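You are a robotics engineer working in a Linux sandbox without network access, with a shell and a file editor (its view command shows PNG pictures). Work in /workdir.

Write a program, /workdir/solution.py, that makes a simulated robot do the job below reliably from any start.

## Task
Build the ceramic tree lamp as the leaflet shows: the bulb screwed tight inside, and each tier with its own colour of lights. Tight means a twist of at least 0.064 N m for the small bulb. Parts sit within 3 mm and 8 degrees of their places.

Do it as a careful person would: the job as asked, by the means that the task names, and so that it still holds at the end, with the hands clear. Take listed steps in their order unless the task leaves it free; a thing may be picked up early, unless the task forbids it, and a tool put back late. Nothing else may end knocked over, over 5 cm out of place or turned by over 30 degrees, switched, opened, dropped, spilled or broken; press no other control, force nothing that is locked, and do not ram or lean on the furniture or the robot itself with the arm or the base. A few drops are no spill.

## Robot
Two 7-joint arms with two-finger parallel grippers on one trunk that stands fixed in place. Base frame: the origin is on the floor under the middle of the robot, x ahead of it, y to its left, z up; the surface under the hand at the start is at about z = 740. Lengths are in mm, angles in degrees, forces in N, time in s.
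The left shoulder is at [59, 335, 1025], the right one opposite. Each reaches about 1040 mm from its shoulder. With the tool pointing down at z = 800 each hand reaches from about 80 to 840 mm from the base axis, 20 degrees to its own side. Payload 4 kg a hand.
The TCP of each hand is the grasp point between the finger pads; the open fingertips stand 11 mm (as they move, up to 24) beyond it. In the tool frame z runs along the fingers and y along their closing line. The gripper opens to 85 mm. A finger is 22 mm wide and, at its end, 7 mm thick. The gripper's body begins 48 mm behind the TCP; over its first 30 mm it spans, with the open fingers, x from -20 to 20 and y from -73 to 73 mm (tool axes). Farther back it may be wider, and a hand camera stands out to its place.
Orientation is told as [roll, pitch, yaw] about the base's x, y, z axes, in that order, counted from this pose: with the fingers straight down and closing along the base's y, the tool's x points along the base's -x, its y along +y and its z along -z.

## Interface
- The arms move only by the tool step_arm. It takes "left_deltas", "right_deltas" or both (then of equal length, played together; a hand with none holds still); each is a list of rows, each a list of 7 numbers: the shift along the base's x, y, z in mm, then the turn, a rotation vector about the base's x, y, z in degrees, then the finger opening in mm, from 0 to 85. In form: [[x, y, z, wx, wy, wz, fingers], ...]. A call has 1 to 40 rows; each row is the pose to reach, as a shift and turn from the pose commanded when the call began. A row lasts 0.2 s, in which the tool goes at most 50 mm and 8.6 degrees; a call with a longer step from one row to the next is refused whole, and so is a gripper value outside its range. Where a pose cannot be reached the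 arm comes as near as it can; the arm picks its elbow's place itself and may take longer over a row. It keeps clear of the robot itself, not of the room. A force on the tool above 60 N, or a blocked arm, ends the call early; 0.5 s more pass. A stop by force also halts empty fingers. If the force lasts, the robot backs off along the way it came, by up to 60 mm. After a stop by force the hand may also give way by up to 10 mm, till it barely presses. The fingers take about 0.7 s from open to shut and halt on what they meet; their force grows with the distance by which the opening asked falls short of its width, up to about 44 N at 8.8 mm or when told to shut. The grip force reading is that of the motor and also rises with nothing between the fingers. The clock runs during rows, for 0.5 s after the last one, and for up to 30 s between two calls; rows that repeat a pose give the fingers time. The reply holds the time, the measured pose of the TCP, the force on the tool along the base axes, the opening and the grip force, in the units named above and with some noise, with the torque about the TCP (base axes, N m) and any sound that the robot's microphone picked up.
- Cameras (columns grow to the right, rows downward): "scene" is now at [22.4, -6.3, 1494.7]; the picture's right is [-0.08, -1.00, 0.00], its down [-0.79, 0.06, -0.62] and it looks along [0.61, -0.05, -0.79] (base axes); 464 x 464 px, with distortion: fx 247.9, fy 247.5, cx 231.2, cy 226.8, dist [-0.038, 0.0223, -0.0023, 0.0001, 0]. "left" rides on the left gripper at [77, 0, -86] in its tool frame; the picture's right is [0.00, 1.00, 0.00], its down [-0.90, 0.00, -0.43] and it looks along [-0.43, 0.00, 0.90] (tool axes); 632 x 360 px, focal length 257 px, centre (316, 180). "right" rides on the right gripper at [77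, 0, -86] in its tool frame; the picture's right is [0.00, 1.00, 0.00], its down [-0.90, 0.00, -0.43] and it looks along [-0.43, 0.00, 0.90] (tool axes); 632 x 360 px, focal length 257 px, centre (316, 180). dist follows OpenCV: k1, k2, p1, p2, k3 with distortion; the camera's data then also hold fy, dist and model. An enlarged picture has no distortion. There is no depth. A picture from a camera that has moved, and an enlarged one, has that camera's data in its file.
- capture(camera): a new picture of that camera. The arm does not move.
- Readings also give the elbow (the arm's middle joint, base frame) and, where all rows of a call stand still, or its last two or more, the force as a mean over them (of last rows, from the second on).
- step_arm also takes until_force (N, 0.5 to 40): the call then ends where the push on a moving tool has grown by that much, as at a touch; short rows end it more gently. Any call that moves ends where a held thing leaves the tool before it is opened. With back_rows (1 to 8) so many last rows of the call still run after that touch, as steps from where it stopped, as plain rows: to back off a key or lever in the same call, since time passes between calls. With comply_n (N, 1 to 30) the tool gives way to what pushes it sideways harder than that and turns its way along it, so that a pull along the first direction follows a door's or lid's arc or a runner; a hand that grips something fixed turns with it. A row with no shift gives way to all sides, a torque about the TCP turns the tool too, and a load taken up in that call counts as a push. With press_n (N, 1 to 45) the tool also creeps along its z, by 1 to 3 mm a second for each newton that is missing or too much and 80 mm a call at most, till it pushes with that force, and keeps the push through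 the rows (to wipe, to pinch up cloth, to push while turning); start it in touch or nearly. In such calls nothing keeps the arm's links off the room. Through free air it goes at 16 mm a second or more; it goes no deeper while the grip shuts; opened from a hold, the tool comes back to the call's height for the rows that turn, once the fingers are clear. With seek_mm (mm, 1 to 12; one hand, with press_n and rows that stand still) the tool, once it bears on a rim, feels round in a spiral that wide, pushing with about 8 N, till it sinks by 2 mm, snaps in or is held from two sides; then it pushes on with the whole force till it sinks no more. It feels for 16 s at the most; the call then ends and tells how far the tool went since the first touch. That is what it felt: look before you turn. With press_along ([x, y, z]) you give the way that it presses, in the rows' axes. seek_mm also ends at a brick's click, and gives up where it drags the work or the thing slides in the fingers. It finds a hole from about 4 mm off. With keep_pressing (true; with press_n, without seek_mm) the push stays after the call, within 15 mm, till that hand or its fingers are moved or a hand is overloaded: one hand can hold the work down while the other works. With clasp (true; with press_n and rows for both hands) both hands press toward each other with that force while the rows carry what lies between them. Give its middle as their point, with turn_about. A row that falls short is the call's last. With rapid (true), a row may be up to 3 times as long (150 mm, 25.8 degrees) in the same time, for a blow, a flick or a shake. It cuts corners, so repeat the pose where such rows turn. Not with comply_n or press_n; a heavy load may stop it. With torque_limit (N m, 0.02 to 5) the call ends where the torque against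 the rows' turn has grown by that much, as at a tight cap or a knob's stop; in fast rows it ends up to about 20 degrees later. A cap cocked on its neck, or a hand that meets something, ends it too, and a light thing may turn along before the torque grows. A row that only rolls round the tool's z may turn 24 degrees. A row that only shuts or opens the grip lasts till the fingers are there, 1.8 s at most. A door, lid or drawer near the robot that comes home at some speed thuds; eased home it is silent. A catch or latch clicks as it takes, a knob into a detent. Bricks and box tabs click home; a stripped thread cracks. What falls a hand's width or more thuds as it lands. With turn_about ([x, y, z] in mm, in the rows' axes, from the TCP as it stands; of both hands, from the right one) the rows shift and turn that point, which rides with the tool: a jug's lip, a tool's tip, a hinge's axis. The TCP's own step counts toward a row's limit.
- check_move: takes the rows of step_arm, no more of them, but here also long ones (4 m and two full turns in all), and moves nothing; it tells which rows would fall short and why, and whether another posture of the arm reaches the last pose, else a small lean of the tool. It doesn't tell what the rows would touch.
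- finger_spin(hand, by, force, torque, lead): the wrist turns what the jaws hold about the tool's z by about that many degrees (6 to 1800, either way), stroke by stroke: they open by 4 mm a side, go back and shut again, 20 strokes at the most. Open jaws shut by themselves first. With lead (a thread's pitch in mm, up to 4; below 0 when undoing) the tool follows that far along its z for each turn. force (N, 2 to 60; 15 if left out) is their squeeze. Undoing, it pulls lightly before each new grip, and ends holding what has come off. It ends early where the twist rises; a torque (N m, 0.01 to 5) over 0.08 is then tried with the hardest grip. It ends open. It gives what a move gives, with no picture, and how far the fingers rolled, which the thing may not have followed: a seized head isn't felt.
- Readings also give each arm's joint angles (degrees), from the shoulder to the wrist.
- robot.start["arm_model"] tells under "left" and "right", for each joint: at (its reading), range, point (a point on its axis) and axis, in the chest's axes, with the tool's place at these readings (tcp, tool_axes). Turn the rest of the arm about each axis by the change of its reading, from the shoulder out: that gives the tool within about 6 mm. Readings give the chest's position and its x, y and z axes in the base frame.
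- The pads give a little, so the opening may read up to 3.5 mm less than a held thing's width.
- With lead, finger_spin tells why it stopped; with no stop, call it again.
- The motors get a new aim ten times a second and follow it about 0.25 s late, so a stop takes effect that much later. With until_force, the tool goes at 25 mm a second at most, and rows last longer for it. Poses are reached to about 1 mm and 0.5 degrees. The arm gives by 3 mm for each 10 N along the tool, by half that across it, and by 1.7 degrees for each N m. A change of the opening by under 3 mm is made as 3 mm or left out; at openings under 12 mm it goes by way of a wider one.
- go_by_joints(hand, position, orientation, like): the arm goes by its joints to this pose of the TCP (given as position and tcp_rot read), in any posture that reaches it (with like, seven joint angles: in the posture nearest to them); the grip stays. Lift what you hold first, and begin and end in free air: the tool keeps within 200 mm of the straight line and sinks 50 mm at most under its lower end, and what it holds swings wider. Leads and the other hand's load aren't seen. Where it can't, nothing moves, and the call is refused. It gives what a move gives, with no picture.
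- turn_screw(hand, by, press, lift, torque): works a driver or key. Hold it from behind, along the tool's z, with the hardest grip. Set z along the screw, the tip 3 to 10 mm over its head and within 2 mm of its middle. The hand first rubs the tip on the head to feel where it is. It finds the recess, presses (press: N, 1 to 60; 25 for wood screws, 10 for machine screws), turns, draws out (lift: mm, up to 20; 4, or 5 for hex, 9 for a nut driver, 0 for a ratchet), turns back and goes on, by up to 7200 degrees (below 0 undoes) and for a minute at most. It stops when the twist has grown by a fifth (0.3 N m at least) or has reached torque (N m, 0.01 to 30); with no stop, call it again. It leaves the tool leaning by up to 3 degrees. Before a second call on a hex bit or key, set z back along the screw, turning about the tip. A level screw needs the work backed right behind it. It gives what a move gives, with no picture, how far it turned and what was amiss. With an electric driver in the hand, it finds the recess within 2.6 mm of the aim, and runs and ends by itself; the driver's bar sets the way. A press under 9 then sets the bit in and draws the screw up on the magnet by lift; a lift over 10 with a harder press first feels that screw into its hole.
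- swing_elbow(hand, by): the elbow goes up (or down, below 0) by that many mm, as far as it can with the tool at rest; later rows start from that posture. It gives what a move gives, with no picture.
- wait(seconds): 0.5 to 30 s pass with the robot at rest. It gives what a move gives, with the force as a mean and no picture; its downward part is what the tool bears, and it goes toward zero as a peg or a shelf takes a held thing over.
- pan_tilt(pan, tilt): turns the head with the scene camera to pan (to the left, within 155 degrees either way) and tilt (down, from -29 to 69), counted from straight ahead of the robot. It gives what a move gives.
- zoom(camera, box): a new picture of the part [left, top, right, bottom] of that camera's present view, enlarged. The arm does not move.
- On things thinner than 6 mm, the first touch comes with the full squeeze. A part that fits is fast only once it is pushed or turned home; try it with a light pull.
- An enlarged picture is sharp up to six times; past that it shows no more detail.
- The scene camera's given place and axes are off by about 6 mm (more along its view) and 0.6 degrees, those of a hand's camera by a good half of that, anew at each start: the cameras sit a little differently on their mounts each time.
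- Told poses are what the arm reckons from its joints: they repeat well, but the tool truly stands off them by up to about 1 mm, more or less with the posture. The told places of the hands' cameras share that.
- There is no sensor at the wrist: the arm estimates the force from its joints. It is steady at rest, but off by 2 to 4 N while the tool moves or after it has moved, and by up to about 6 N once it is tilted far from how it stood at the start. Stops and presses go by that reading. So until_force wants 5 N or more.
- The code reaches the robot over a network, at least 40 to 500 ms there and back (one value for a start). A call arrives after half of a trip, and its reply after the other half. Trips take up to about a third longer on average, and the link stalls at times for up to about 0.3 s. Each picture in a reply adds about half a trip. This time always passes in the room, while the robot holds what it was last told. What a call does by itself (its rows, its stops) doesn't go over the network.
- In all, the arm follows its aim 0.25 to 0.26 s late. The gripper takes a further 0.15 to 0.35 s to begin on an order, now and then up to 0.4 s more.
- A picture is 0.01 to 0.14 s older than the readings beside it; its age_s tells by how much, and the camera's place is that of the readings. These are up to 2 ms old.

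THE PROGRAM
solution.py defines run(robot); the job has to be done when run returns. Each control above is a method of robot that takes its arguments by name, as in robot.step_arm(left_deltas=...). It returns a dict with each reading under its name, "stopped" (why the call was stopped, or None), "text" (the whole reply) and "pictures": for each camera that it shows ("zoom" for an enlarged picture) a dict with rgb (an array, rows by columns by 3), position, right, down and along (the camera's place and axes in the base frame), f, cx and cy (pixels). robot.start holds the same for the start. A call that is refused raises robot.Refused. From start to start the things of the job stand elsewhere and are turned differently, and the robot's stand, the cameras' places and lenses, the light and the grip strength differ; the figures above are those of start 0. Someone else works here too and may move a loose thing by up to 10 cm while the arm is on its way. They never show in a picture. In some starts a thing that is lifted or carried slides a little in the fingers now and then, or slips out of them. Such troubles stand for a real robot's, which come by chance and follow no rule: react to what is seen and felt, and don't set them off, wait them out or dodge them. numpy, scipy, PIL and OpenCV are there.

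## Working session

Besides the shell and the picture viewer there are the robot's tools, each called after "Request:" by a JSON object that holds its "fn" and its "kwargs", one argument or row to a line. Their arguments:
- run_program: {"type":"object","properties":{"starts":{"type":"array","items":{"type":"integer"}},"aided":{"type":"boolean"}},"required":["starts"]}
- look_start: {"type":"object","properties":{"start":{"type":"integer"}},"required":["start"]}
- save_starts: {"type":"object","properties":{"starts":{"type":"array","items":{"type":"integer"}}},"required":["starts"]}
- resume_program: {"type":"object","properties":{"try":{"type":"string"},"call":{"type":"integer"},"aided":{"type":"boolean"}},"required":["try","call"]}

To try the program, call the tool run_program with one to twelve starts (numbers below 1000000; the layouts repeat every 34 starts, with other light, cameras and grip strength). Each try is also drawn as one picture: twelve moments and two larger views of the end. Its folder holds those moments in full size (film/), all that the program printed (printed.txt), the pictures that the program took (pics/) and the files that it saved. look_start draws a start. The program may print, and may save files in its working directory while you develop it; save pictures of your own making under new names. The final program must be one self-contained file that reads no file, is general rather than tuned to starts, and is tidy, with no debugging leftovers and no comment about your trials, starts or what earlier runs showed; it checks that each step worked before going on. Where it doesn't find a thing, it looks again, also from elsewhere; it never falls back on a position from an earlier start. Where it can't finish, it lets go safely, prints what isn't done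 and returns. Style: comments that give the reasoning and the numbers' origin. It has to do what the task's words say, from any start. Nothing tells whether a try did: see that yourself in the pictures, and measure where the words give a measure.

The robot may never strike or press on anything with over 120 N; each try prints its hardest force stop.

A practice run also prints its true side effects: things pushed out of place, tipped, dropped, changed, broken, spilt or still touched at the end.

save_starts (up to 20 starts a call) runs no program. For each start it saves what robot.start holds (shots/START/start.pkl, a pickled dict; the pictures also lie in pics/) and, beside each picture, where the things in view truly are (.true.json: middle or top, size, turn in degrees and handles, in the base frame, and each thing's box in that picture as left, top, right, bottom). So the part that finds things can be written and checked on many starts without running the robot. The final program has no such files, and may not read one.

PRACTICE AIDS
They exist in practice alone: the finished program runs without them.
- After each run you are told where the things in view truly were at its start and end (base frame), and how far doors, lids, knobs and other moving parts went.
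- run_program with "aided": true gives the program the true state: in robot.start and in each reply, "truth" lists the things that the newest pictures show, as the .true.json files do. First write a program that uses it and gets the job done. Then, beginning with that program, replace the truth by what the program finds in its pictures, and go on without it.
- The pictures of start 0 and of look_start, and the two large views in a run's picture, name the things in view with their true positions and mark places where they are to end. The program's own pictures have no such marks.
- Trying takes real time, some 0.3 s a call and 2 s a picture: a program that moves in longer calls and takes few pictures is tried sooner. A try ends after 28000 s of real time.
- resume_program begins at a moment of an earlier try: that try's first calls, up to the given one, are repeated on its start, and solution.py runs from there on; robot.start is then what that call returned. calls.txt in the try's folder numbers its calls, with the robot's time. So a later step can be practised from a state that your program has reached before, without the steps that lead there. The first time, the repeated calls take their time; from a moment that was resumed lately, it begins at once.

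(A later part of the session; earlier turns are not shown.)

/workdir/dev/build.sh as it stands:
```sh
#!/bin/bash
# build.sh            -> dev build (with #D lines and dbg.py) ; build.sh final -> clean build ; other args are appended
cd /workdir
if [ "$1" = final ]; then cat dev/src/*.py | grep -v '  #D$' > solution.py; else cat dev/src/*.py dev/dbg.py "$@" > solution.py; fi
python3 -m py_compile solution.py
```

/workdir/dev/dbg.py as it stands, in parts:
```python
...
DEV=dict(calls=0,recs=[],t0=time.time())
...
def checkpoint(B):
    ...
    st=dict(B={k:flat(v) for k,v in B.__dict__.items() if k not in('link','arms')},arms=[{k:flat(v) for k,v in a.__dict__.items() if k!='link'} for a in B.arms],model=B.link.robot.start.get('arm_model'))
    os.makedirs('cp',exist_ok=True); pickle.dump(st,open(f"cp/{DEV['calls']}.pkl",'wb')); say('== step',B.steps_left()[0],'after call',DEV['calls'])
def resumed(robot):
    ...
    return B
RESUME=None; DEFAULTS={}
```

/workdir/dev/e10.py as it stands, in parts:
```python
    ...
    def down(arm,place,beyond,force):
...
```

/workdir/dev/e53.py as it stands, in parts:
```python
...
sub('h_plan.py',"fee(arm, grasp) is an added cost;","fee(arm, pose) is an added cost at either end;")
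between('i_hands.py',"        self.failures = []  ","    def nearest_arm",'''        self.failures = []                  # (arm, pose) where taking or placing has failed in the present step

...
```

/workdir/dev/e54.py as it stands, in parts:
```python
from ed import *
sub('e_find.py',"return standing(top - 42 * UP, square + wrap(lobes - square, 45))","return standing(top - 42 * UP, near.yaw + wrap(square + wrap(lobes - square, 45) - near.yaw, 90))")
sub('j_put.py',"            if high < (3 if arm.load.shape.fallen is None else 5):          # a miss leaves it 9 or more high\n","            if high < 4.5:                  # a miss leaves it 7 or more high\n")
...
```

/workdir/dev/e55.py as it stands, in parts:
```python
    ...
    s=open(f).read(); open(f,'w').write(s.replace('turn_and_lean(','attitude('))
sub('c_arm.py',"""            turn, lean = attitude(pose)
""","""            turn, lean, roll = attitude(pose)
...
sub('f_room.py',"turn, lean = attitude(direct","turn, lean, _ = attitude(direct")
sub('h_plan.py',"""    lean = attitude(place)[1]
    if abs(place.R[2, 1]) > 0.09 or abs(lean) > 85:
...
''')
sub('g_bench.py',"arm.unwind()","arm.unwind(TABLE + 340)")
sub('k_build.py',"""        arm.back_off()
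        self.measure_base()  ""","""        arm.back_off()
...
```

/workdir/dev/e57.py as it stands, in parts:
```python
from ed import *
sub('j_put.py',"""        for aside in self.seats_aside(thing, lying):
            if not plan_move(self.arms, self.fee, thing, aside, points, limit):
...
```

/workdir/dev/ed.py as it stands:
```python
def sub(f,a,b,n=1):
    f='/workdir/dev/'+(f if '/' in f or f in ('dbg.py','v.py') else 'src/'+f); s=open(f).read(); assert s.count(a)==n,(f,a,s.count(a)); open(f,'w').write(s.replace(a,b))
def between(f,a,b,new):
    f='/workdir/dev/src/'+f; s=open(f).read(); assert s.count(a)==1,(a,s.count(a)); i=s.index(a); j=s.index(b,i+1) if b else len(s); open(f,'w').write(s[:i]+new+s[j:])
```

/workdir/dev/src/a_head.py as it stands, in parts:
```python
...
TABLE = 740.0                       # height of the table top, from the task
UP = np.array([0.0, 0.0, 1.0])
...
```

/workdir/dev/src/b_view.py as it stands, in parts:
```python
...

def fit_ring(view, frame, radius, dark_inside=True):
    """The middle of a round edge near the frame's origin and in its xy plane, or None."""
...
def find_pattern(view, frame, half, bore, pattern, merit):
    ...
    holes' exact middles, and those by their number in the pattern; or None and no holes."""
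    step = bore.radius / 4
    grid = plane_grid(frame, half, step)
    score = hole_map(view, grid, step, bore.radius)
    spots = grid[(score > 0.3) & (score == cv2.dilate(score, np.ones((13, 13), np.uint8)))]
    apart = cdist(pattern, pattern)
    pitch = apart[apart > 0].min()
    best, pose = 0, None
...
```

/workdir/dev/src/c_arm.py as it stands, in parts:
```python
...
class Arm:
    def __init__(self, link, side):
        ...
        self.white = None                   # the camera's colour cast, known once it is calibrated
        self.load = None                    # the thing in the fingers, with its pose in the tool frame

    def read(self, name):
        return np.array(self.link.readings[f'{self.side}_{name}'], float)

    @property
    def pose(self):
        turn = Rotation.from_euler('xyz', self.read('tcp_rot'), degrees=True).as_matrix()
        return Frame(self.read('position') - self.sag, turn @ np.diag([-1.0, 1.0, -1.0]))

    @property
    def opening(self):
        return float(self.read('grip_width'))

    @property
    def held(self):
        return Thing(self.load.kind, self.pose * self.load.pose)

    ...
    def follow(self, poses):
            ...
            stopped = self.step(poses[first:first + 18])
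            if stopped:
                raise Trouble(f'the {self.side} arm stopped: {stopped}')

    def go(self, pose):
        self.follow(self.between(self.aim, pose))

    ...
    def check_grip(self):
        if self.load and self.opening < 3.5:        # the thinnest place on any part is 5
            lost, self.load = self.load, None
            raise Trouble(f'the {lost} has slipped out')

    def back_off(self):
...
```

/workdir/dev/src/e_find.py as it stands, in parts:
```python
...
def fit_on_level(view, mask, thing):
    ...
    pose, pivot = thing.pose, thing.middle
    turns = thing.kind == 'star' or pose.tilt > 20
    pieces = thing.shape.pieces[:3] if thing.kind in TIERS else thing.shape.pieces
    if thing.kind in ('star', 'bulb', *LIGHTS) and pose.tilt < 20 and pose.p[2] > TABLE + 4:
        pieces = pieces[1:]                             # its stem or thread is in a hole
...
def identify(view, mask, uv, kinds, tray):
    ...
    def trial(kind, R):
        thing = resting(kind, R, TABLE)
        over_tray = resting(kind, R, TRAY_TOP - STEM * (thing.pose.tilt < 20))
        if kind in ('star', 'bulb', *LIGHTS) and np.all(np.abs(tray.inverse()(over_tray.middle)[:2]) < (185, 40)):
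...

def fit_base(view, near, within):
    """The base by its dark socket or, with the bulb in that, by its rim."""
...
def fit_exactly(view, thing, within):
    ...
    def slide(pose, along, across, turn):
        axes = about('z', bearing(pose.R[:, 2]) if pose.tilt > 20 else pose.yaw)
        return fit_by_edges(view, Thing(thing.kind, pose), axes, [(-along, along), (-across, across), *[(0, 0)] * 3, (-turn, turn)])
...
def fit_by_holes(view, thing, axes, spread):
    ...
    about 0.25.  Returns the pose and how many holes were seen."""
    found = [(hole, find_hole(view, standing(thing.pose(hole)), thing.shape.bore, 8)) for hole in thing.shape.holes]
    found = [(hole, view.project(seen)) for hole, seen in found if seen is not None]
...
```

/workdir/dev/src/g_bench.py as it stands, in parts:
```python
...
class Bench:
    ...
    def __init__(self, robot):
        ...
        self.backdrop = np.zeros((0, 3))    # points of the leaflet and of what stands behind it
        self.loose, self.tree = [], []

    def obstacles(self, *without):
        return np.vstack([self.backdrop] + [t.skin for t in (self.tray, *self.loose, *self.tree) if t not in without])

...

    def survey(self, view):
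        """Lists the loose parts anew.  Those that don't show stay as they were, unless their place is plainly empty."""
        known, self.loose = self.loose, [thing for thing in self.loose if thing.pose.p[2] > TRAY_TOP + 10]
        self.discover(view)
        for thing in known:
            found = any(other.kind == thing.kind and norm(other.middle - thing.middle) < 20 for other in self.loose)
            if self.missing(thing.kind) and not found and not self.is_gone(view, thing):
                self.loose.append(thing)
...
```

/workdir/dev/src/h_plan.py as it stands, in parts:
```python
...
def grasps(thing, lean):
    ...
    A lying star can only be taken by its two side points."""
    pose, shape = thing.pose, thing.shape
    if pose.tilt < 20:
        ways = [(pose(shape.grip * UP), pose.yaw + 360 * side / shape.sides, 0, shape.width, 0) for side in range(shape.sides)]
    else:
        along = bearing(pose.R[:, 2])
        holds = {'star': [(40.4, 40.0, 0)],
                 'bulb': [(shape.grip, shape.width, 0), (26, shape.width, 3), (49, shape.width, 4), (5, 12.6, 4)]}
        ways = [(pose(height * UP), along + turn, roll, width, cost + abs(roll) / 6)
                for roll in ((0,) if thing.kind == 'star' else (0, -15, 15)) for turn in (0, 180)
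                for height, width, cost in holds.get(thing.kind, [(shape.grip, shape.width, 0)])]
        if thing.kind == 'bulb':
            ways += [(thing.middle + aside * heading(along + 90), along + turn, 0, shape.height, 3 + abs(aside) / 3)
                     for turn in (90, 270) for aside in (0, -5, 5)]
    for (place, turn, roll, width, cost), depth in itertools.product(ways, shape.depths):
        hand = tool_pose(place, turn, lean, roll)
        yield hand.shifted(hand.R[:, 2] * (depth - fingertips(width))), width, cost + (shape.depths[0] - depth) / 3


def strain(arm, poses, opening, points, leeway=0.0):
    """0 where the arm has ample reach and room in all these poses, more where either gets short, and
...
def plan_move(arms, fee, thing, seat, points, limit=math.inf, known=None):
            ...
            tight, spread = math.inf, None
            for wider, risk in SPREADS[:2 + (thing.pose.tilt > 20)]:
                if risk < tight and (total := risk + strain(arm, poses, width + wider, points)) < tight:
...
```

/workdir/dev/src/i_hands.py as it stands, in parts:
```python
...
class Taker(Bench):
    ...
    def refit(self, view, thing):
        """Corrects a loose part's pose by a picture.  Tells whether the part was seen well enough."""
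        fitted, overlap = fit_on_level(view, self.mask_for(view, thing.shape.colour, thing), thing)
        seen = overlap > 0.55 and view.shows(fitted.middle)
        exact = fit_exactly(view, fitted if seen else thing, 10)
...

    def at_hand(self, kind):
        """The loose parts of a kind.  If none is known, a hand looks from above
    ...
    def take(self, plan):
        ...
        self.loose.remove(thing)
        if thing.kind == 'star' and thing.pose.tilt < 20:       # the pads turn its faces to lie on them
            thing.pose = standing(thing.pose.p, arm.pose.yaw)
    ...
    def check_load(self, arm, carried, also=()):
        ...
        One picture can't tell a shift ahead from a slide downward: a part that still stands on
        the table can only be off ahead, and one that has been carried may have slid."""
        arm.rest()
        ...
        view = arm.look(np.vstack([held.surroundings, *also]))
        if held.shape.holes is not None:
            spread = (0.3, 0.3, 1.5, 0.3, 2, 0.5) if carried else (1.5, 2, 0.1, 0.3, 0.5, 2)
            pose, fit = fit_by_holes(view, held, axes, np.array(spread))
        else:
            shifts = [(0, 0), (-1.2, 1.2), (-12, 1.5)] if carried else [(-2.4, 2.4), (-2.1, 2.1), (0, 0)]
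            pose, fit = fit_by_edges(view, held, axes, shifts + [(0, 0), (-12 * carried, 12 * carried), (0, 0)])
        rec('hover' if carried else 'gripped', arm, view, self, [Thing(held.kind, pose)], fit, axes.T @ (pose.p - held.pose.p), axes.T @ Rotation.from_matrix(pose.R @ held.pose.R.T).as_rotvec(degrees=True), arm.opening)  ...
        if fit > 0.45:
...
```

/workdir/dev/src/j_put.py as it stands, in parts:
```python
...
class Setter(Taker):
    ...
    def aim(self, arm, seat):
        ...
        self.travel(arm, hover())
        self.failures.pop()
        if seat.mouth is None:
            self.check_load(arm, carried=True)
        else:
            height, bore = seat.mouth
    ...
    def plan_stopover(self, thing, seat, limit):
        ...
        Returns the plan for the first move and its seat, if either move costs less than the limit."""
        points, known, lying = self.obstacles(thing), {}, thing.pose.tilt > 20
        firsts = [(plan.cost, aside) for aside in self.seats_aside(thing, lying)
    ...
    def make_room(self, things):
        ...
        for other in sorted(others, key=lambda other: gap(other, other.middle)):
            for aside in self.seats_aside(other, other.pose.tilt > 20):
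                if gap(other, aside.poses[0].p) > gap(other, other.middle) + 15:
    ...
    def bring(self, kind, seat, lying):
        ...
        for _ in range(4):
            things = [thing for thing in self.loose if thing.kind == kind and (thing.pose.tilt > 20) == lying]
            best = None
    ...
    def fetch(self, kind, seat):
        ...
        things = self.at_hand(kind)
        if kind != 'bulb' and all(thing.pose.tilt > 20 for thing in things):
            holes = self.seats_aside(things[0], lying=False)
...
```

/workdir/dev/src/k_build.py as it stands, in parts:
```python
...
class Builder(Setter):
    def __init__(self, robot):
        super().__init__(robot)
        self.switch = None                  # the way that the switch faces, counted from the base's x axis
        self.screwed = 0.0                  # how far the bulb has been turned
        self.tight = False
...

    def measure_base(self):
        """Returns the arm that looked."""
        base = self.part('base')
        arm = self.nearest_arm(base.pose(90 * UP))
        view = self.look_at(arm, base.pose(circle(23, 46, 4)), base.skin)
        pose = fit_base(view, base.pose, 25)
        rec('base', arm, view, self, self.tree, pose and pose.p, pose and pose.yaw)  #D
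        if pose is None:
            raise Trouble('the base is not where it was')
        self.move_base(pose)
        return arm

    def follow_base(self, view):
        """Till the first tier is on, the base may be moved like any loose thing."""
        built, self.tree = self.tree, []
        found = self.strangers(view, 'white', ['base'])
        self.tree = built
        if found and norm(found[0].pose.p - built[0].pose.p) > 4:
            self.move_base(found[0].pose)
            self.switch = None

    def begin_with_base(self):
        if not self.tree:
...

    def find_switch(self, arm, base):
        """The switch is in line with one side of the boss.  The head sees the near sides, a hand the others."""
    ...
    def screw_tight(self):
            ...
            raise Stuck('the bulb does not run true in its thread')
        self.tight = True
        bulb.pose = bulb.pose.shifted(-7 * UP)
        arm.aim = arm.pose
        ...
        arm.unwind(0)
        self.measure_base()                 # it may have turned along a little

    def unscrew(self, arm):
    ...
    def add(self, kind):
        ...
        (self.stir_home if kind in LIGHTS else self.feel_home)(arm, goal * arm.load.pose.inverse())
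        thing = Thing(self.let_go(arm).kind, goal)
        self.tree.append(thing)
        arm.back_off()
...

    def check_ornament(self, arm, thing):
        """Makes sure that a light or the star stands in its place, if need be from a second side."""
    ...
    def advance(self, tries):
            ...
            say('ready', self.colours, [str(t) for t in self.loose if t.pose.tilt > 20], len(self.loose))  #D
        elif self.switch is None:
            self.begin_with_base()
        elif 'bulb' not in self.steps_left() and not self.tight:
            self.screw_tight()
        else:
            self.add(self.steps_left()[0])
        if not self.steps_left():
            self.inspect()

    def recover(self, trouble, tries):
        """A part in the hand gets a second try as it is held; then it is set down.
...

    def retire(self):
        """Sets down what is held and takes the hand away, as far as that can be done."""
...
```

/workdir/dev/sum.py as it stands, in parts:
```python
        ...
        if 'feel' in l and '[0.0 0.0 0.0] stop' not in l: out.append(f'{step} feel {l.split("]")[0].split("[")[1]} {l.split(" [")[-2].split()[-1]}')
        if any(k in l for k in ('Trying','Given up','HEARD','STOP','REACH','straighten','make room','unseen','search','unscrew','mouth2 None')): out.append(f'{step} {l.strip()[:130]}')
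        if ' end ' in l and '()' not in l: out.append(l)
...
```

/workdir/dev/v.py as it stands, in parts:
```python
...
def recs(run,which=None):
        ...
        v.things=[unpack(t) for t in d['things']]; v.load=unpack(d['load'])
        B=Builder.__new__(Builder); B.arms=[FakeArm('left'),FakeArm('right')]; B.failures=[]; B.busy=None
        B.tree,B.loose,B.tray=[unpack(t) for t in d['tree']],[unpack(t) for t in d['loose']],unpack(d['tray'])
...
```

```bash
cd /workdir/dev; cp -r src /tmp/src_before_e58; cat > e58.py <<'E'
from ed import *
# ---- Thing
sub('d_parts.py','''    @property
    def middle(self):
''','''    @property
    def lying(self):
        return self.shape.fallen is not None and self.pose.tilt > 20

    @property
    def aslant(self):
        """Whether it is a tier or the tip that leans on something."""
        return self.shape.fallen is None and self.pose.tilt > 2

    @property
    def middle(self):
''')
sub('e_find.py',"turns = thing.kind == 'star' or pose.tilt > 20","turns = thing.kind == 'star' or thing.lying")
sub('e_find.py',"if thing.kind in ('star', 'bulb', *LIGHTS) and pose.tilt < 20 and pose.p[2] > TABLE + 4:","if thing.kind in ('star', 'bulb', *LIGHTS) and not thing.lying and pose.p[2] > TABLE + 4:")
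sub('e_find.py',"STEM * (thing.pose.tilt < 20))","STEM * (not thing.lying))")
sub('e_find.py',"bearing(pose.R[:, 2]) if pose.tilt > 20 else pose.yaw","bearing(pose.R[:, 2]) if thing.lying else pose.yaw")
sub('h_plan.py',"SPREADS[:2 + (thing.pose.tilt > 20)]","SPREADS[:2 + thing.lying]")
sub('i_hands.py',"thing.kind == 'star' and thing.pose.tilt < 20:       #","thing.kind == 'star' and not thing.lying:            #")
sub('j_put.py',"{}, thing.pose.tilt > 20","{}, thing.lying")
sub('j_put.py',"other, other.pose.tilt > 20)","other, other.lying)")
sub('j_put.py',"(thing.pose.tilt > 20) == lying","thing.lying == lying")
sub('j_put.py',"all(thing.pose.tilt > 20 for thing in things)","all(thing.lying for thing in things)")
between('h_plan.py',"    pose, shape = thing.pose, thing.shape\n    if pose.tilt < 20:","def strain(",'''    pose, shape = thing.pose, thing.shape
    if thing.lying:
        along = bearing(pose.R[:, 2])
        holds = {'star': [(40.4, 40.0, 0)],
                 'bulb': [(shape.grip, shape.width, 0), (26, shape.width, 3), (49, shape.width, 4), (5, 12.6, 4)]}
        ways = [(tool_pose(pose(height * UP), along + turn, lean, roll), width, cost + abs(roll) / 6)
                for roll in ((0,) if thing.kind == 'star' else (0, -15, 15)) for turn in (0, 180)
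                for height, width, cost in holds.get(thing.kind, [(shape.grip, shape.width, 0)])]
        if thing.kind == 'bulb':
            ways += [(tool_pose(thing.middle + aside * heading(along + 90), along + turn, lean), shape.height, 3 + abs(aside) / 3)
                     for turn in (90, 270) for aside in (0, -5, 5)]
    else:
        ways = [(pose * tool_pose(shape.grip * UP, 360 * side / shape.sides, lean), shape.width, 0) for side in range(shape.sides)]
    for (hand, width, cost), depth in itertools.product(ways, shape.depths):
        yield hand.shifted(hand.R[:, 2] * (depth - fingertips(width))), width, cost + (shape.depths[0] - depth) / 3


''')
# ---- holes in space
sub('b_view.py','''def fit_ring(view''','''def dark_spots(view, frame, half, radius):
    """The points, up to `half` from the frame and in its xy plane, that look like holes of about this radius."""
    grid = plane_grid(frame, half, radius / 4)
    score = hole_map(view, grid, radius / 4, radius)
    return grid[(score > 0.3) & (score == cv2.dilate(score, np.ones((13, 13), np.uint8)))]


def fit_ring(view''')
sub('b_view.py','''    step = bore.radius / 4
    grid = plane_grid(frame, half, step)
    score = hole_map(view, grid, step, bore.radius)
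    spots = grid[(score > 0.3) & (score == cv2.dilate(score, np.ones((13, 13), np.uint8)))]
    apart = cdist(pattern, pattern)
''','''    spots, apart = dark_spots(view, frame, half, bore.radius), cdist(pattern, pattern)
''')
sub('e_find.py','''def fit_base(view''','''def fit_tier_in_space(views, kind, near):
    """A tier that may stand high or aslant, or None.  Its holes are where the lines of sight
    from two places cross, and three of them give its pose.  Seen aslant, they look narrower."""
    rays = [(view.camera.p, unit(spot - view.camera.p)) for view in views for radius in (1.8, 2.6)
            for spot in dark_spots(view, standing(near), 200, radius)]
    points = []
    for (eye, way), (other_eye, other_way) in itertools.combinations(rays, 2):
        if angle_between(way, other_way) > 8:
            far, other_far = np.linalg.lstsq(np.c_[way, -other_way], other_eye - eye, rcond=None)[0]
            point = eye + far * way
            if norm(other_eye + other_far * other_way - point) < 1.5 and far > 80 and point[2] > TABLE + 8:
                points.append(point)
    holes, poses = SHAPES[kind].holes, []
    middle, side = holes.mean(0), norm(holes[0] - holes[1])
    for corner in points:
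        for a, b in itertools.permutations([point for point in points if abs(norm(point - corner) - side) < 3], 2):
            if abs(norm(a - b) - side * math.sqrt(2)) < 4:
                R = Rotation.align_vectors([a - corner, b - corner], holes[[0, 2]] - holes[1])[0].as_matrix()
                poses.append(Frame((a + b) / 2 - R @ middle, R))

    def support(pose):
        return sum(math.exp(-min(norm(np.cross(hole - eye, way)) for hole in pose(holes)) ** 2) for eye, way in rays)

    return max((pose for pose in poses if pose.tilt < 75), key=support, default=None)


def fit_base(view''')
sub('e_find.py',"find_hole(view, standing(thing.pose(hole)), thing.shape.bore, 8))","find_hole(view, thing.pose * Frame(hole), thing.shape.bore, 8))")
# ---- arm
sub('c_arm.py','''        self.load = None                    # the thing in the fingers, with its pose in the tool frame
''','''        self.load = None                    # the thing in the fingers, with its pose in the tool frame
        self.lost = None                    # one that has slipped out, where it was last held
''')
sub('c_arm.py','''            if stopped:
                raise Trouble(f'the {self.side} arm stopped: {stopped}')
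''','''            if stopped:
                self.rest()
                self.check_grip()
                raise Trouble(f'the {self.side} arm stopped: {stopped}')
''')
sub('c_arm.py','''            lost, self.load = self.load, None
            raise Trouble(f'the {lost} has slipped out')
''','''            self.lost, self.load = self.held, None
            raise Trouble(f'the {self.lost} has slipped out')
''')
# ---- bench
sub('g_bench.py','''        self.loose, self.tree = [], []

    def obstacles(self, *without):
        return np.vstack([self.backdrop] + [t.skin''','''        self.hazard = np.zeros((0, 3))      # points round the lamp while a lost tier may be leaning on it
        self.loose, self.tree = [], []

    def obstacles(self, *without):
        return np.vstack([self.backdrop, self.hazard] + [t.skin''')
between('g_bench.py',"    def survey(self, view):","        self.discover(view)\n        for thing in known:",'''    def survey(self, view):
        """Lists the loose parts anew.  Those that don't show stay as they were, unless their place is plainly
        empty.  So do those that have fallen, which from this one side may look as if they stood."""
        known = self.loose
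        self.loose = [thing for thing in known if thing.aslant or thing.pose.p[2] > TRAY_TOP + 14
                      or thing.lying and not self.is_gone(view, thing)]
''')
# ---- hands
sub('i_hands.py','''        fitted, overlap = fit_on_level(view, self.mask_for(view, thing.shape.colour, thing), thing)
        seen = overlap''','''        if thing.aslant:
            thing.pose, count = fit_by_holes(view, thing, np.eye(3), np.array([3.0, 3, 1.5, 2, 2, 3]))
            self.last_refit = count  #D
            return count >= min(2, len(thing.shape.holes))
        fitted, overlap = fit_on_level(view, self.mask_for(view, thing.shape.colour, thing), thing)
        seen = overlap''')
sub('i_hands.py','''    def at_hand(self, kind):''','''    def find_tier(self, arm, lost):
        """Looks down from several sides for a tier that has slipped out.  Returns its pose, or None."""
        top, views = lost.pose((lost.shape.height + 15) * UP), []
        for pose in vantages(arm, top + circle(50, count=4), self.obstacles(), 170):
            if all(angle_between(arm.camera(pose).p - top, view.camera.p - top) > 16 for view in views):
                with contextlib.suppress(NoWay):
                    self.travel(arm, pose)
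                    arm.rest()
                    views.append(arm.look(lost.pose.p + circle(lost.shape.radius + 60)))
                    found = fit_tier_in_space(views, lost.kind, lost.pose.p)
                    rec('space', arm, views[-1], self, [Thing(lost.kind, found)] if found else [], lost.pose.p, found and (found.p, found.tilt))  #D
                    if found or len(views) == 6:
                        return found
        return None

    def at_hand(self, kind):''')
sub('i_hands.py','''        self.failures.pop()
        self.loose.remove(thing)
''','''        self.failures.pop()
        self.loose.remove(thing)
        self.hazard = np.zeros((0, 3))
''')
# ---- builder
sub('k_build.py','''        self.switch = None                  # the way that the switch faces, counted from the base's x axis
''','''        self.measured = False               # whether a hand has measured the base where it stands now
        self.switch = None                  # the way that the switch faces, counted from the base's x axis
''')
between('k_build.py',"    def measure_base(self):","    def follow_base(",'''    def measure_base(self):
        """The base stays where it stands.  It may turn along as the bulb gets tight, so its switch is looked for after that."""
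        if not self.tree:
            self.tree.append(self.at_hand('base')[0])
            self.loose.remove(self.tree[0])
        base = self.part('base')
        arm = self.nearest_arm(base.pose(90 * UP))
        view = self.look_at(arm, base.pose(circle(23, 46, 4)), base.skin)
        pose = fit_base(view, base.pose, 25)
        rec('base', arm, view, self, self.tree, pose and pose.p, pose and pose.yaw)  #D
        if pose is None:
            raise Trouble('the base is not where it was')
        self.move_base(pose)
        if self.tight:
            self.switch = self.find_switch(arm, base)
            say('switch', wrap(self.tree[0].pose.yaw + self.switch))  #D
        self.measured = True

''')
between('k_build.py',"    def begin_with_base(self):","    def find_switch(","")
sub('k_build.py',"""            self.move_base(found[0].pose)
            self.switch = None
""","""            self.move_base(found[0].pose)
            self.measured = False
""")
sub('k_build.py',"""        self.tight = True
""","""        self.tight, self.measured = True, False
""")
sub('k_build.py',"""        self.measure_base()                 # it may have turned along a little
""","")
sub('k_build.py',"""        elif self.switch is None:
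            self.begin_with_base()
""","""        elif not self.measured:
            self.measure_base()
""")
between('k_build.py',"        thing = Thing(self.let_go(arm).kind, goal)\n        self.tree.append(thing)","    def check_ornament(",'''        self.tree.append(Thing(self.let_go(arm).kind, goal))
        arm.back_off()
        self.check(arm, self.tree[-1])

    def check(self, arm, thing):
        """Takes a part off the lamp's list again, and raises Trouble, unless it is seen in its place."""
        if thing.kind == 'bulb':            # it hides the socket; its turning will show more
            mouth = self.part('base').pose * Frame(46 * UP)
            view = self.look_at(arm, [thing.pose(59 * UP)], mouth(circle(40)))
            rec('socket', arm, view, self, [thing], find_hole(view, mouth, SOCKET, 4))  #D
            if find_hole(view, mouth, SOCKET, 4) is not None:
                self.tree.remove(thing)
                raise Trouble('the bulb is not in its socket')
        else:
            (self.check_ornament if thing.shape.holes is None else self.check_tier)(arm, thing)

''')
between('k_build.py',"    def recover(self, trouble, tries):","    def retire(",'''    def follow_fall(self, arm):
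        """A part that slips out over its seat may drop right into it, and a tier may come to lean on anything."""
        lost, arm.lost = arm.lost, None
        arm.rest(2)
        arm.step(arm.line(arm.aim.shifted(40 * UP), 10))
        pose = self.find_tier(arm, lost) if lost.kind in TIERS else lost.pose
        if pose is None:
            if norm((lost.pose.p - self.tree[0].pose.p)[:2]) < 250:
                self.hazard = self.tree[0].pose(skin_of([lathe((0, 100), (lost.pose.p[2] + 75 - TABLE, 100))], 10))
            return
        goals = self.seat_for(lost.kind).poses if lost.kind == self.steps_left()[0] else []
        goal = min(goals, key=lambda goal: norm(goal.p - pose.p) + norm(goal.R - pose.R), default=None)
        if goal and norm((goal.p - pose.p)[:2]) < 6 and (lost.kind not in TIERS or pose.p[2] < goal.p[2] + 4):
            self.tree.append(Thing(lost.kind, goal))
            self.check(arm, self.tree[-1])
        elif lost.kind in TIERS:
            self.loose.append(Thing(lost.kind, standing((*pose.p[:2], TABLE), pose.yaw) if pose.p[2] < TABLE + 3 else pose))

    def recover(self, trouble, tries):
        """A part in the hand gets a second try as it is held; then it is set down.
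        After that, and after any other surprise, the whole table is looked at anew."""
        arm = self.busy
        if arm and arm.lost:
            self.follow_fall(arm)
        if arm and arm.is_tangled():
            arm.unwind(max(thing.skin[:, 2].max() for thing in (self.tray, *self.tree)) + 130)
        if arm and arm.load:
            arm.rest()
            arm.check_grip()
            if isinstance(trouble, Stuck) and arm.load.kind == 'tip':       # its square is hard to see
                arm.load.pose = arm.load.pose * standing((0, 0, 0), 45)
            if tries % 2 and not isinstance(trouble, NoWay):
                return
            self.put_away(arm)
        if self.table is not None and not (isinstance(trouble, NoWay) and tries % 2):
            view = self.overview()
            if 0 < len(self.tree) <= 2:
                self.follow_base(view)
            self.survey(view)

    def build(self):
        """Goes through the steps.  The tenth trouble in a row without getting further ends the job."""
        self.clear_the_view()
        trouble, tries, furthest = None, 0, 0
        while self.steps_left():
            try:
                if trouble:
                    self.recover(trouble, tries)
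                checkpoint(self)  #D
                self.advance(tries)
                trouble = None
            except Trouble as new:
                trouble, tries = new, tries + 1
                if tries == 10:
                    raise
                print(f'Trying again: {trouble}.')
                say('TROUBLE', self.busy and (self.busy.pose.p, self.busy.opening))  #D
            done = (self.table is not None) + len(self.tree) + self.tight
            if not trouble and done > furthest:
                furthest, tries, self.failures = done, 0, []

''')
sub('k_build.py',"""        else:
            self.add(self.steps_left()[0])
""","""        elif self.steps_left():
            self.add(self.steps_left()[0])
""")
sub('dbg.py',"say('== step',B.steps_left()[0],","say('== step',(B.steps_left()+['end'])[0],")
sub('dbg.py',"RESUME=None; DEFAULTS={}","RESUME=None; DEFAULTS=dict(hazard=np.zeros((0,3)),measured=True); Arm.lost=None")
sub('v.py',"B.failures=[]; B.busy=None","B.failures=[]; B.busy=None; B.hazard=np.zeros((0,3))")
E
python3 e58.py; cat > t62.py <<'E'
# upright vs lying in the wide view
from v import *
import re
out=[]
for run in sys.argv[1:]:
    prev=None
    for v in recs(run,['wide','close','unseen']):
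        if v.tag!='wide' and prev is not None and v.things[0].kind in ('star',*LIGHTS):
            t=v.things[0]; B=prev.B
            th=min((o for o in B.loose if o.kind==t.kind),key=lambda o:norm(o.middle-t.middle))
            mask=B.mask_for(prev,th.shape.colour,th)
            f,o1=fit_on_level(prev,mask,th)
            uv=prev.project(f.middle)
            other,o2=identify(prev,mask,uv,[th.kind],B.tray.pose) if o1<0.85 else (f,o1)
            if o1<0.7 or other.lying: print(run,prev.n,th.kind,'tray' if th.pose.p[2]>744 else 'table',round(o1,2),round(o2,2),'LYING' if other.lying else '',other.middle,round(bearing(other.pose.R[:,2])),flush=True)
            out.append(o1)
        prev=v if v.tag=='wide' else None
print(np.percentile(out,[0,5,25,50,75]),len(out))
E
(python3 t62.py 029_start343 029_start341 029_start342 029_start349 029_start351 029_start362 028_start358 028_start359 > /tmp/a.txt &) ; python3 t62.py 029_start368 029_start370 029_start371 029_start372 029_start373 028_start360 028_start361 028_start363; sleep 15; cat /tmp/a.txt
```

```text
029_start370 121 star tray 0.68 0.7  [ 367.13 -235.94  774.35] 0
029_start372 124 star tray 0.69 0.7  [ 474.21 -201.31  774.35] 0
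029_start373 125 blue tray 0.69 0.7  [457.2   26.48 765.5 ] 0
028_start360 40 red tray 0.7 0.7  [609.52  44.48 765.5 ] 0
028_start360 104 blue tray 0.66 0.66  [455.52 -46.23 765.5 ] 0
[0.66 0.7  0.82 0.87 0.91] 113
029_start343 92 blue tray 0.68 0.68  [ 527.45 -106.36  765.5 ] 0
029_start343 96 blue table 0.61 0.88 LYING [ 598.36 -245.09  746.6 ] -13
029_start343 98 blue table 0.64 0.9 LYING [ 598.68 -245.1   746.6 ] -13
029_start343 101 blue table 0.61 0.88 LYING [ 598.65 -245.19  746.6 ] -15
029_start343 103 blue table 0.6 0.87 LYING [ 598.61 -245.3   746.6 ] -16
029_start343 106 blue table 0.48 0.88 LYING [ 598.36 -244.63  746.6 ] -12
029_start343 109 blue table 0.53 0.9 LYING [ 598.22 -245.12  746.6 ] -18
029_start362 72 yellow table 0.69 0.69  [265.52 344.33 758.5 ] 0
[0.48 0.66 0.8  0.87 0.91] 111
```

```bash
cd /workdir/dev; cat > e59.py <<'E'
from ed import *
sub('i_hands.py','''        fitted, overlap = fit_on_level(view, self.mask_for(view, thing.shape.colour, thing), thing)
        seen = overlap''','''        mask = self.mask_for(view, thing.shape.colour, thing)
        fitted, overlap = fit_on_level(view, mask, thing)
        if 0.2 < overlap < 0.75 and thing.kind in ('star', *LIGHTS):        # it may have fallen, or lie otherwise
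            other, better = identify(view, mask, view.project(fitted.middle), [thing.kind], self.tray.pose)
            if other.lying and better > max(0.78, overlap + 0.1) and view.shows(other.skin).all():
                fitted, overlap = other, better
        seen = overlap''')
sub('i_hands.py','''        the table can only be off ahead, and one that has been carried may have slid."""''','''        the table can only be off ahead, and one that has been carried may have slid, before or after it was turned."""''')
sub('i_hands.py','''        if held.shape.holes is not None:
            spread''','''        if not carried:
            arm.lift_axes = arm.pose.R.T @ axes
        if held.shape.holes is not None:
            spread''')
sub('i_hands.py','''            pose, fit = fit_by_edges(view, held, axes, shifts + [(0, 0), (-12 * carried, 12 * carried), (0, 0)])
''','''            ranges, lifted = shifts + [(0, 0), (-12 * carried, 12 * carried), (0, 0)], arm.pose.R @ arm.lift_axes
            ways = [axes, lifted] if angle_between(lifted[:, 2], UP) > 20 else [axes]
            pose, fit = max((fit_by_edges(view, held, way, ranges) for way in ways), key=lambda fitted: fitted[1])
''')
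sub('c_arm.py','''        self.lost = None ''','''        self.lift_axes = np.eye(3)          # ahead, left and up, in the tool frame, when that was lifted
        self.lost = None ''')
sub('dbg.py',"Arm.lost=None","Arm.lost=None; Arm.lift_axes=np.eye(3)")
E
python3 e59.py; cat > t63.py <<'E'
from v import *
import glob
for run in sorted(glob.glob('/workdir/runs/02[89]*')):
    run=run.split('/')[-1]; lift=None
    for v in recs(run,range(3,22)):
        if v.tag not in('gripped','hover') or v.load.kind!='bulb': continue
        axes=about('z',attitude(v.hand)[0]); 
        if v.tag=='gripped': lift=v.hand.R.T@axes; continue
        held=Thing('bulb',v.hand*v.load.pose); lifted=v.hand.R@lift
        if angle_between(lifted[:,2],UP)<20: continue
        rg=[(0,0),(-1.2,1.2),(-12,1.5),(0,0),(-12,12),(0,0)]
        r=[fit_by_edges(v,held,w,rg) for w in (axes,lifted)]
        print(run,v.n,[(round(f,2),np.round(axes.T@(p.p-held.pose.p),1)) for p,f in r])
E
python3 t63.py | cut -c1-150
```

```text
028_start347 12 [(0.36, array([0.6, 0.2, 1.7])), (0.68, array([ 1.4, -0.3,  0.1]))]
028_start347 14 [(0.36, array([0.9, 0.4, 1.7])), (0.61, array([ 1.5, -0.3,  0.1]))]
028_start357 10 [(0.76, array([-0. , -0.2,  1.7])), (0.77, array([ 0.7, -0.1,  0. ]))]
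028_start358 10 [(0.65, array([ 0. , -0.4,  1.7])), (0.78, array([ 1.6, -0.4,  0. ]))]
028_start358 12 [(0.73, array([-0. , -0.1,  0.3])), (0.74, array([ 0.3, -0.1,  0. ]))]
028_start359 10 [(0.66, array([0. , 0.2, 1.1])), (0.68, array([0.6, 0.2, 0. ]))]
028_start360 6 [(0.69, array([ 0. , -1. ,  1.4])), (0.7, array([ 0.9, -0.9,  0. ]))]
028_start361 10 [(0.78, array([-0. , -0.1, -0.4])), (0.78, array([ 0. , -0.1,  0. ]))]
028_start361 12 [(0.74, array([ 0. ,  0. , -0.1])), (0.74, array([-0.,  0.,  0.]))]
028_start362 10 [(0.62, array([-0. , -0.1,  0.5])), (0.64, array([ 1.7, -0.1, -0. ]))]
028_start363 10 [(0.64, array([ 0.3, -0.4,  1.7])), (0.8, array([ 1.6, -0.5,  0. ]))]
028_start364 18 [(0.72, array([-0. ,  0.5,  1.7])), (0.75, array([0.9, 0.5, 0. ]))]
028_start364 20 [(0.66, array([-0. ,  0.2, -0.6])), (0.65, array([-0.5,  0.2,  0. ]))]
028_start365 6 [(0.69, array([-0. ,  0.2,  0.8])), (0.56, array([1.5, 0.1, 0. ]))]
028_start367 10 [(0.67, array([-0. , -0.2, -0.5])), (0.58, array([-1.1, -0.2,  0. ]))]
029_start341 6 [(0.54, array([0. , 0.2, 1.7])), (0.59, array([1. , 0.2, 0. ]))]
029_start342 6 [(0.73, array([-0.3, -0.1,  0.3])), (0.73, array([-0.3, -0.2,  0. ]))]
029_start343 6 [(0.65, array([ 0. ,  0.7, -0.4])), (0.6, array([0.3, 0.8, 0. ]))]
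029_start349 10 [(0.76, array([-0.3, -0.4,  0.6])), (0.77, array([-0.2, -0.4,  0. ]))]
029_start349 12 [(0.72, array([0. , 0.5, 0.6])), (0.73, array([0.1, 0.5, 0. ]))]
029_start351 10 [(0.54, array([ 0. , -0.7, -0.1])), (0.51, array([-0.2, -0.7,  0. ]))]
029_start362 10 [(0.62, array([-0. , -0.1,  0.1])), (0.65, array([ 1., -0.,  0.]))]
029_start367 10 [(0.7, array([-0. , -0.2, -0.5])), (0.63, array([-0.6, -0.2, -0. ]))]
029_start368 14 [(0.67, array([0.3, 0.3, 1.7])), (0.65, array([1.4, 0.3, 0. ]))]
029_start370 10 [(0.74, array([-0. ,  0.2,  0.5])), (0.74, array([ 0.1,  0.2, -0. ]))]
029_start370 12 [(0.7, array([-0.3,  0. , -0.1])), (0.7, array([-0.3,  0. ,  0. ]))]
029_start371 10 [(0.7, array([ 0.3, -0.4,  1.7])), (0.72, array([ 1.4, -0.6,  0. ]))]
029_start372 6 [(0.08, array([-0. ,  0.1, -7.2])), (0.66, array([11.5,  0.4,  0. ]))]
029_start372 8 [(0.08, array([ 0. ,  1. , -7.6])), (0.55, array([11.6,  0.4,  0. ]))]
029_start372 9 [(0.09, array([ 0. ,  1. , -4.4])), (0.68, array([11.5,  0.4,  0. ]))]
029_start372 11 [(0.08, array([ 0. ,  0.8, -5.8])), (0.61, array([11.6,  0.4,  0. ]))]
029_start372 17 [(0.73, array([ 0. , -0.1,  1.7])), (0.77, array([ 1.4, -0.2,  0. ]))]
029_start373 10 [(0.62, array([-0. , -0.2,  1.4])), (0.62, array([ 0.9, -0.2, -0. ]))]
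```

```bash
cd /workdir/dev; python3 - <<'E'
from ed import *
sub('i_hands.py',"(-12, 1.5)] if carried","(-14, 1.5)] if carried")
E
cat > drop.py <<'E'

# ---- DEV: drops parts on purpose to exercise the recovery
def drop_hook(choose):
    travel=Bench.travel; state={}
    def t2(s,arm,goal):
        if 'plan' not in state:
            state['plan']=choose(np.random.default_rng(int(abs(sum(s.link.robot.start['left_position'])+sum(s.link.robot.start['pictures']['scene']['position']))*100) if not RESUME else SEED)); say('DROP plan',str(state['plan']))
        if arm.load and arm.load.kind in state['plan'] and s.tree and norm((goal*arm.load.pose).p[:2]-s.tree[0].pose.p[:2])<80:
            back=state['plan'].pop(arm.load.kind)
            poses=route(arm,goal,s.obstacles()); fine=[arm.aim]
            for p in poses: fine+=arm.between(fine[-1],p,12)
            here=next(p for p in fine if norm((p.p-goal.p)[:2])<=back+0.5)
            k=next(i for i,p in enumerate(poses) if norm((p.p-goal.p)[:2])<=back+0.5)
            arm.follow(poses[:k]+[here]); say('DROP',arm.load,back,arm.held.pose.p)
            arm.fingers(arm.opening+10); arm.grip=0.0
            arm.follow(poses[k:k+2]); arm.rest(1); arm.check_grip()
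        return travel(s,arm,goal)
    Bench.travel=t2
SEED=0
E
cat > drop1.py <<'E'
drop_hook(lambda r:{**{k:int(r.choice([0,6,12,20,30,45,60,80])) for k in TIERS}, str(r.choice(LIGHTS)):int(r.choice([0,20,60,150]))})
E
sed -i "s/'unscrew','mouth2 None')/'unscrew','mouth2 None','DROP',' space ')/" sum.py; cd ..; dev/build.sh dev/drop.py dev/drop1.py
```

```text
(no output)
```

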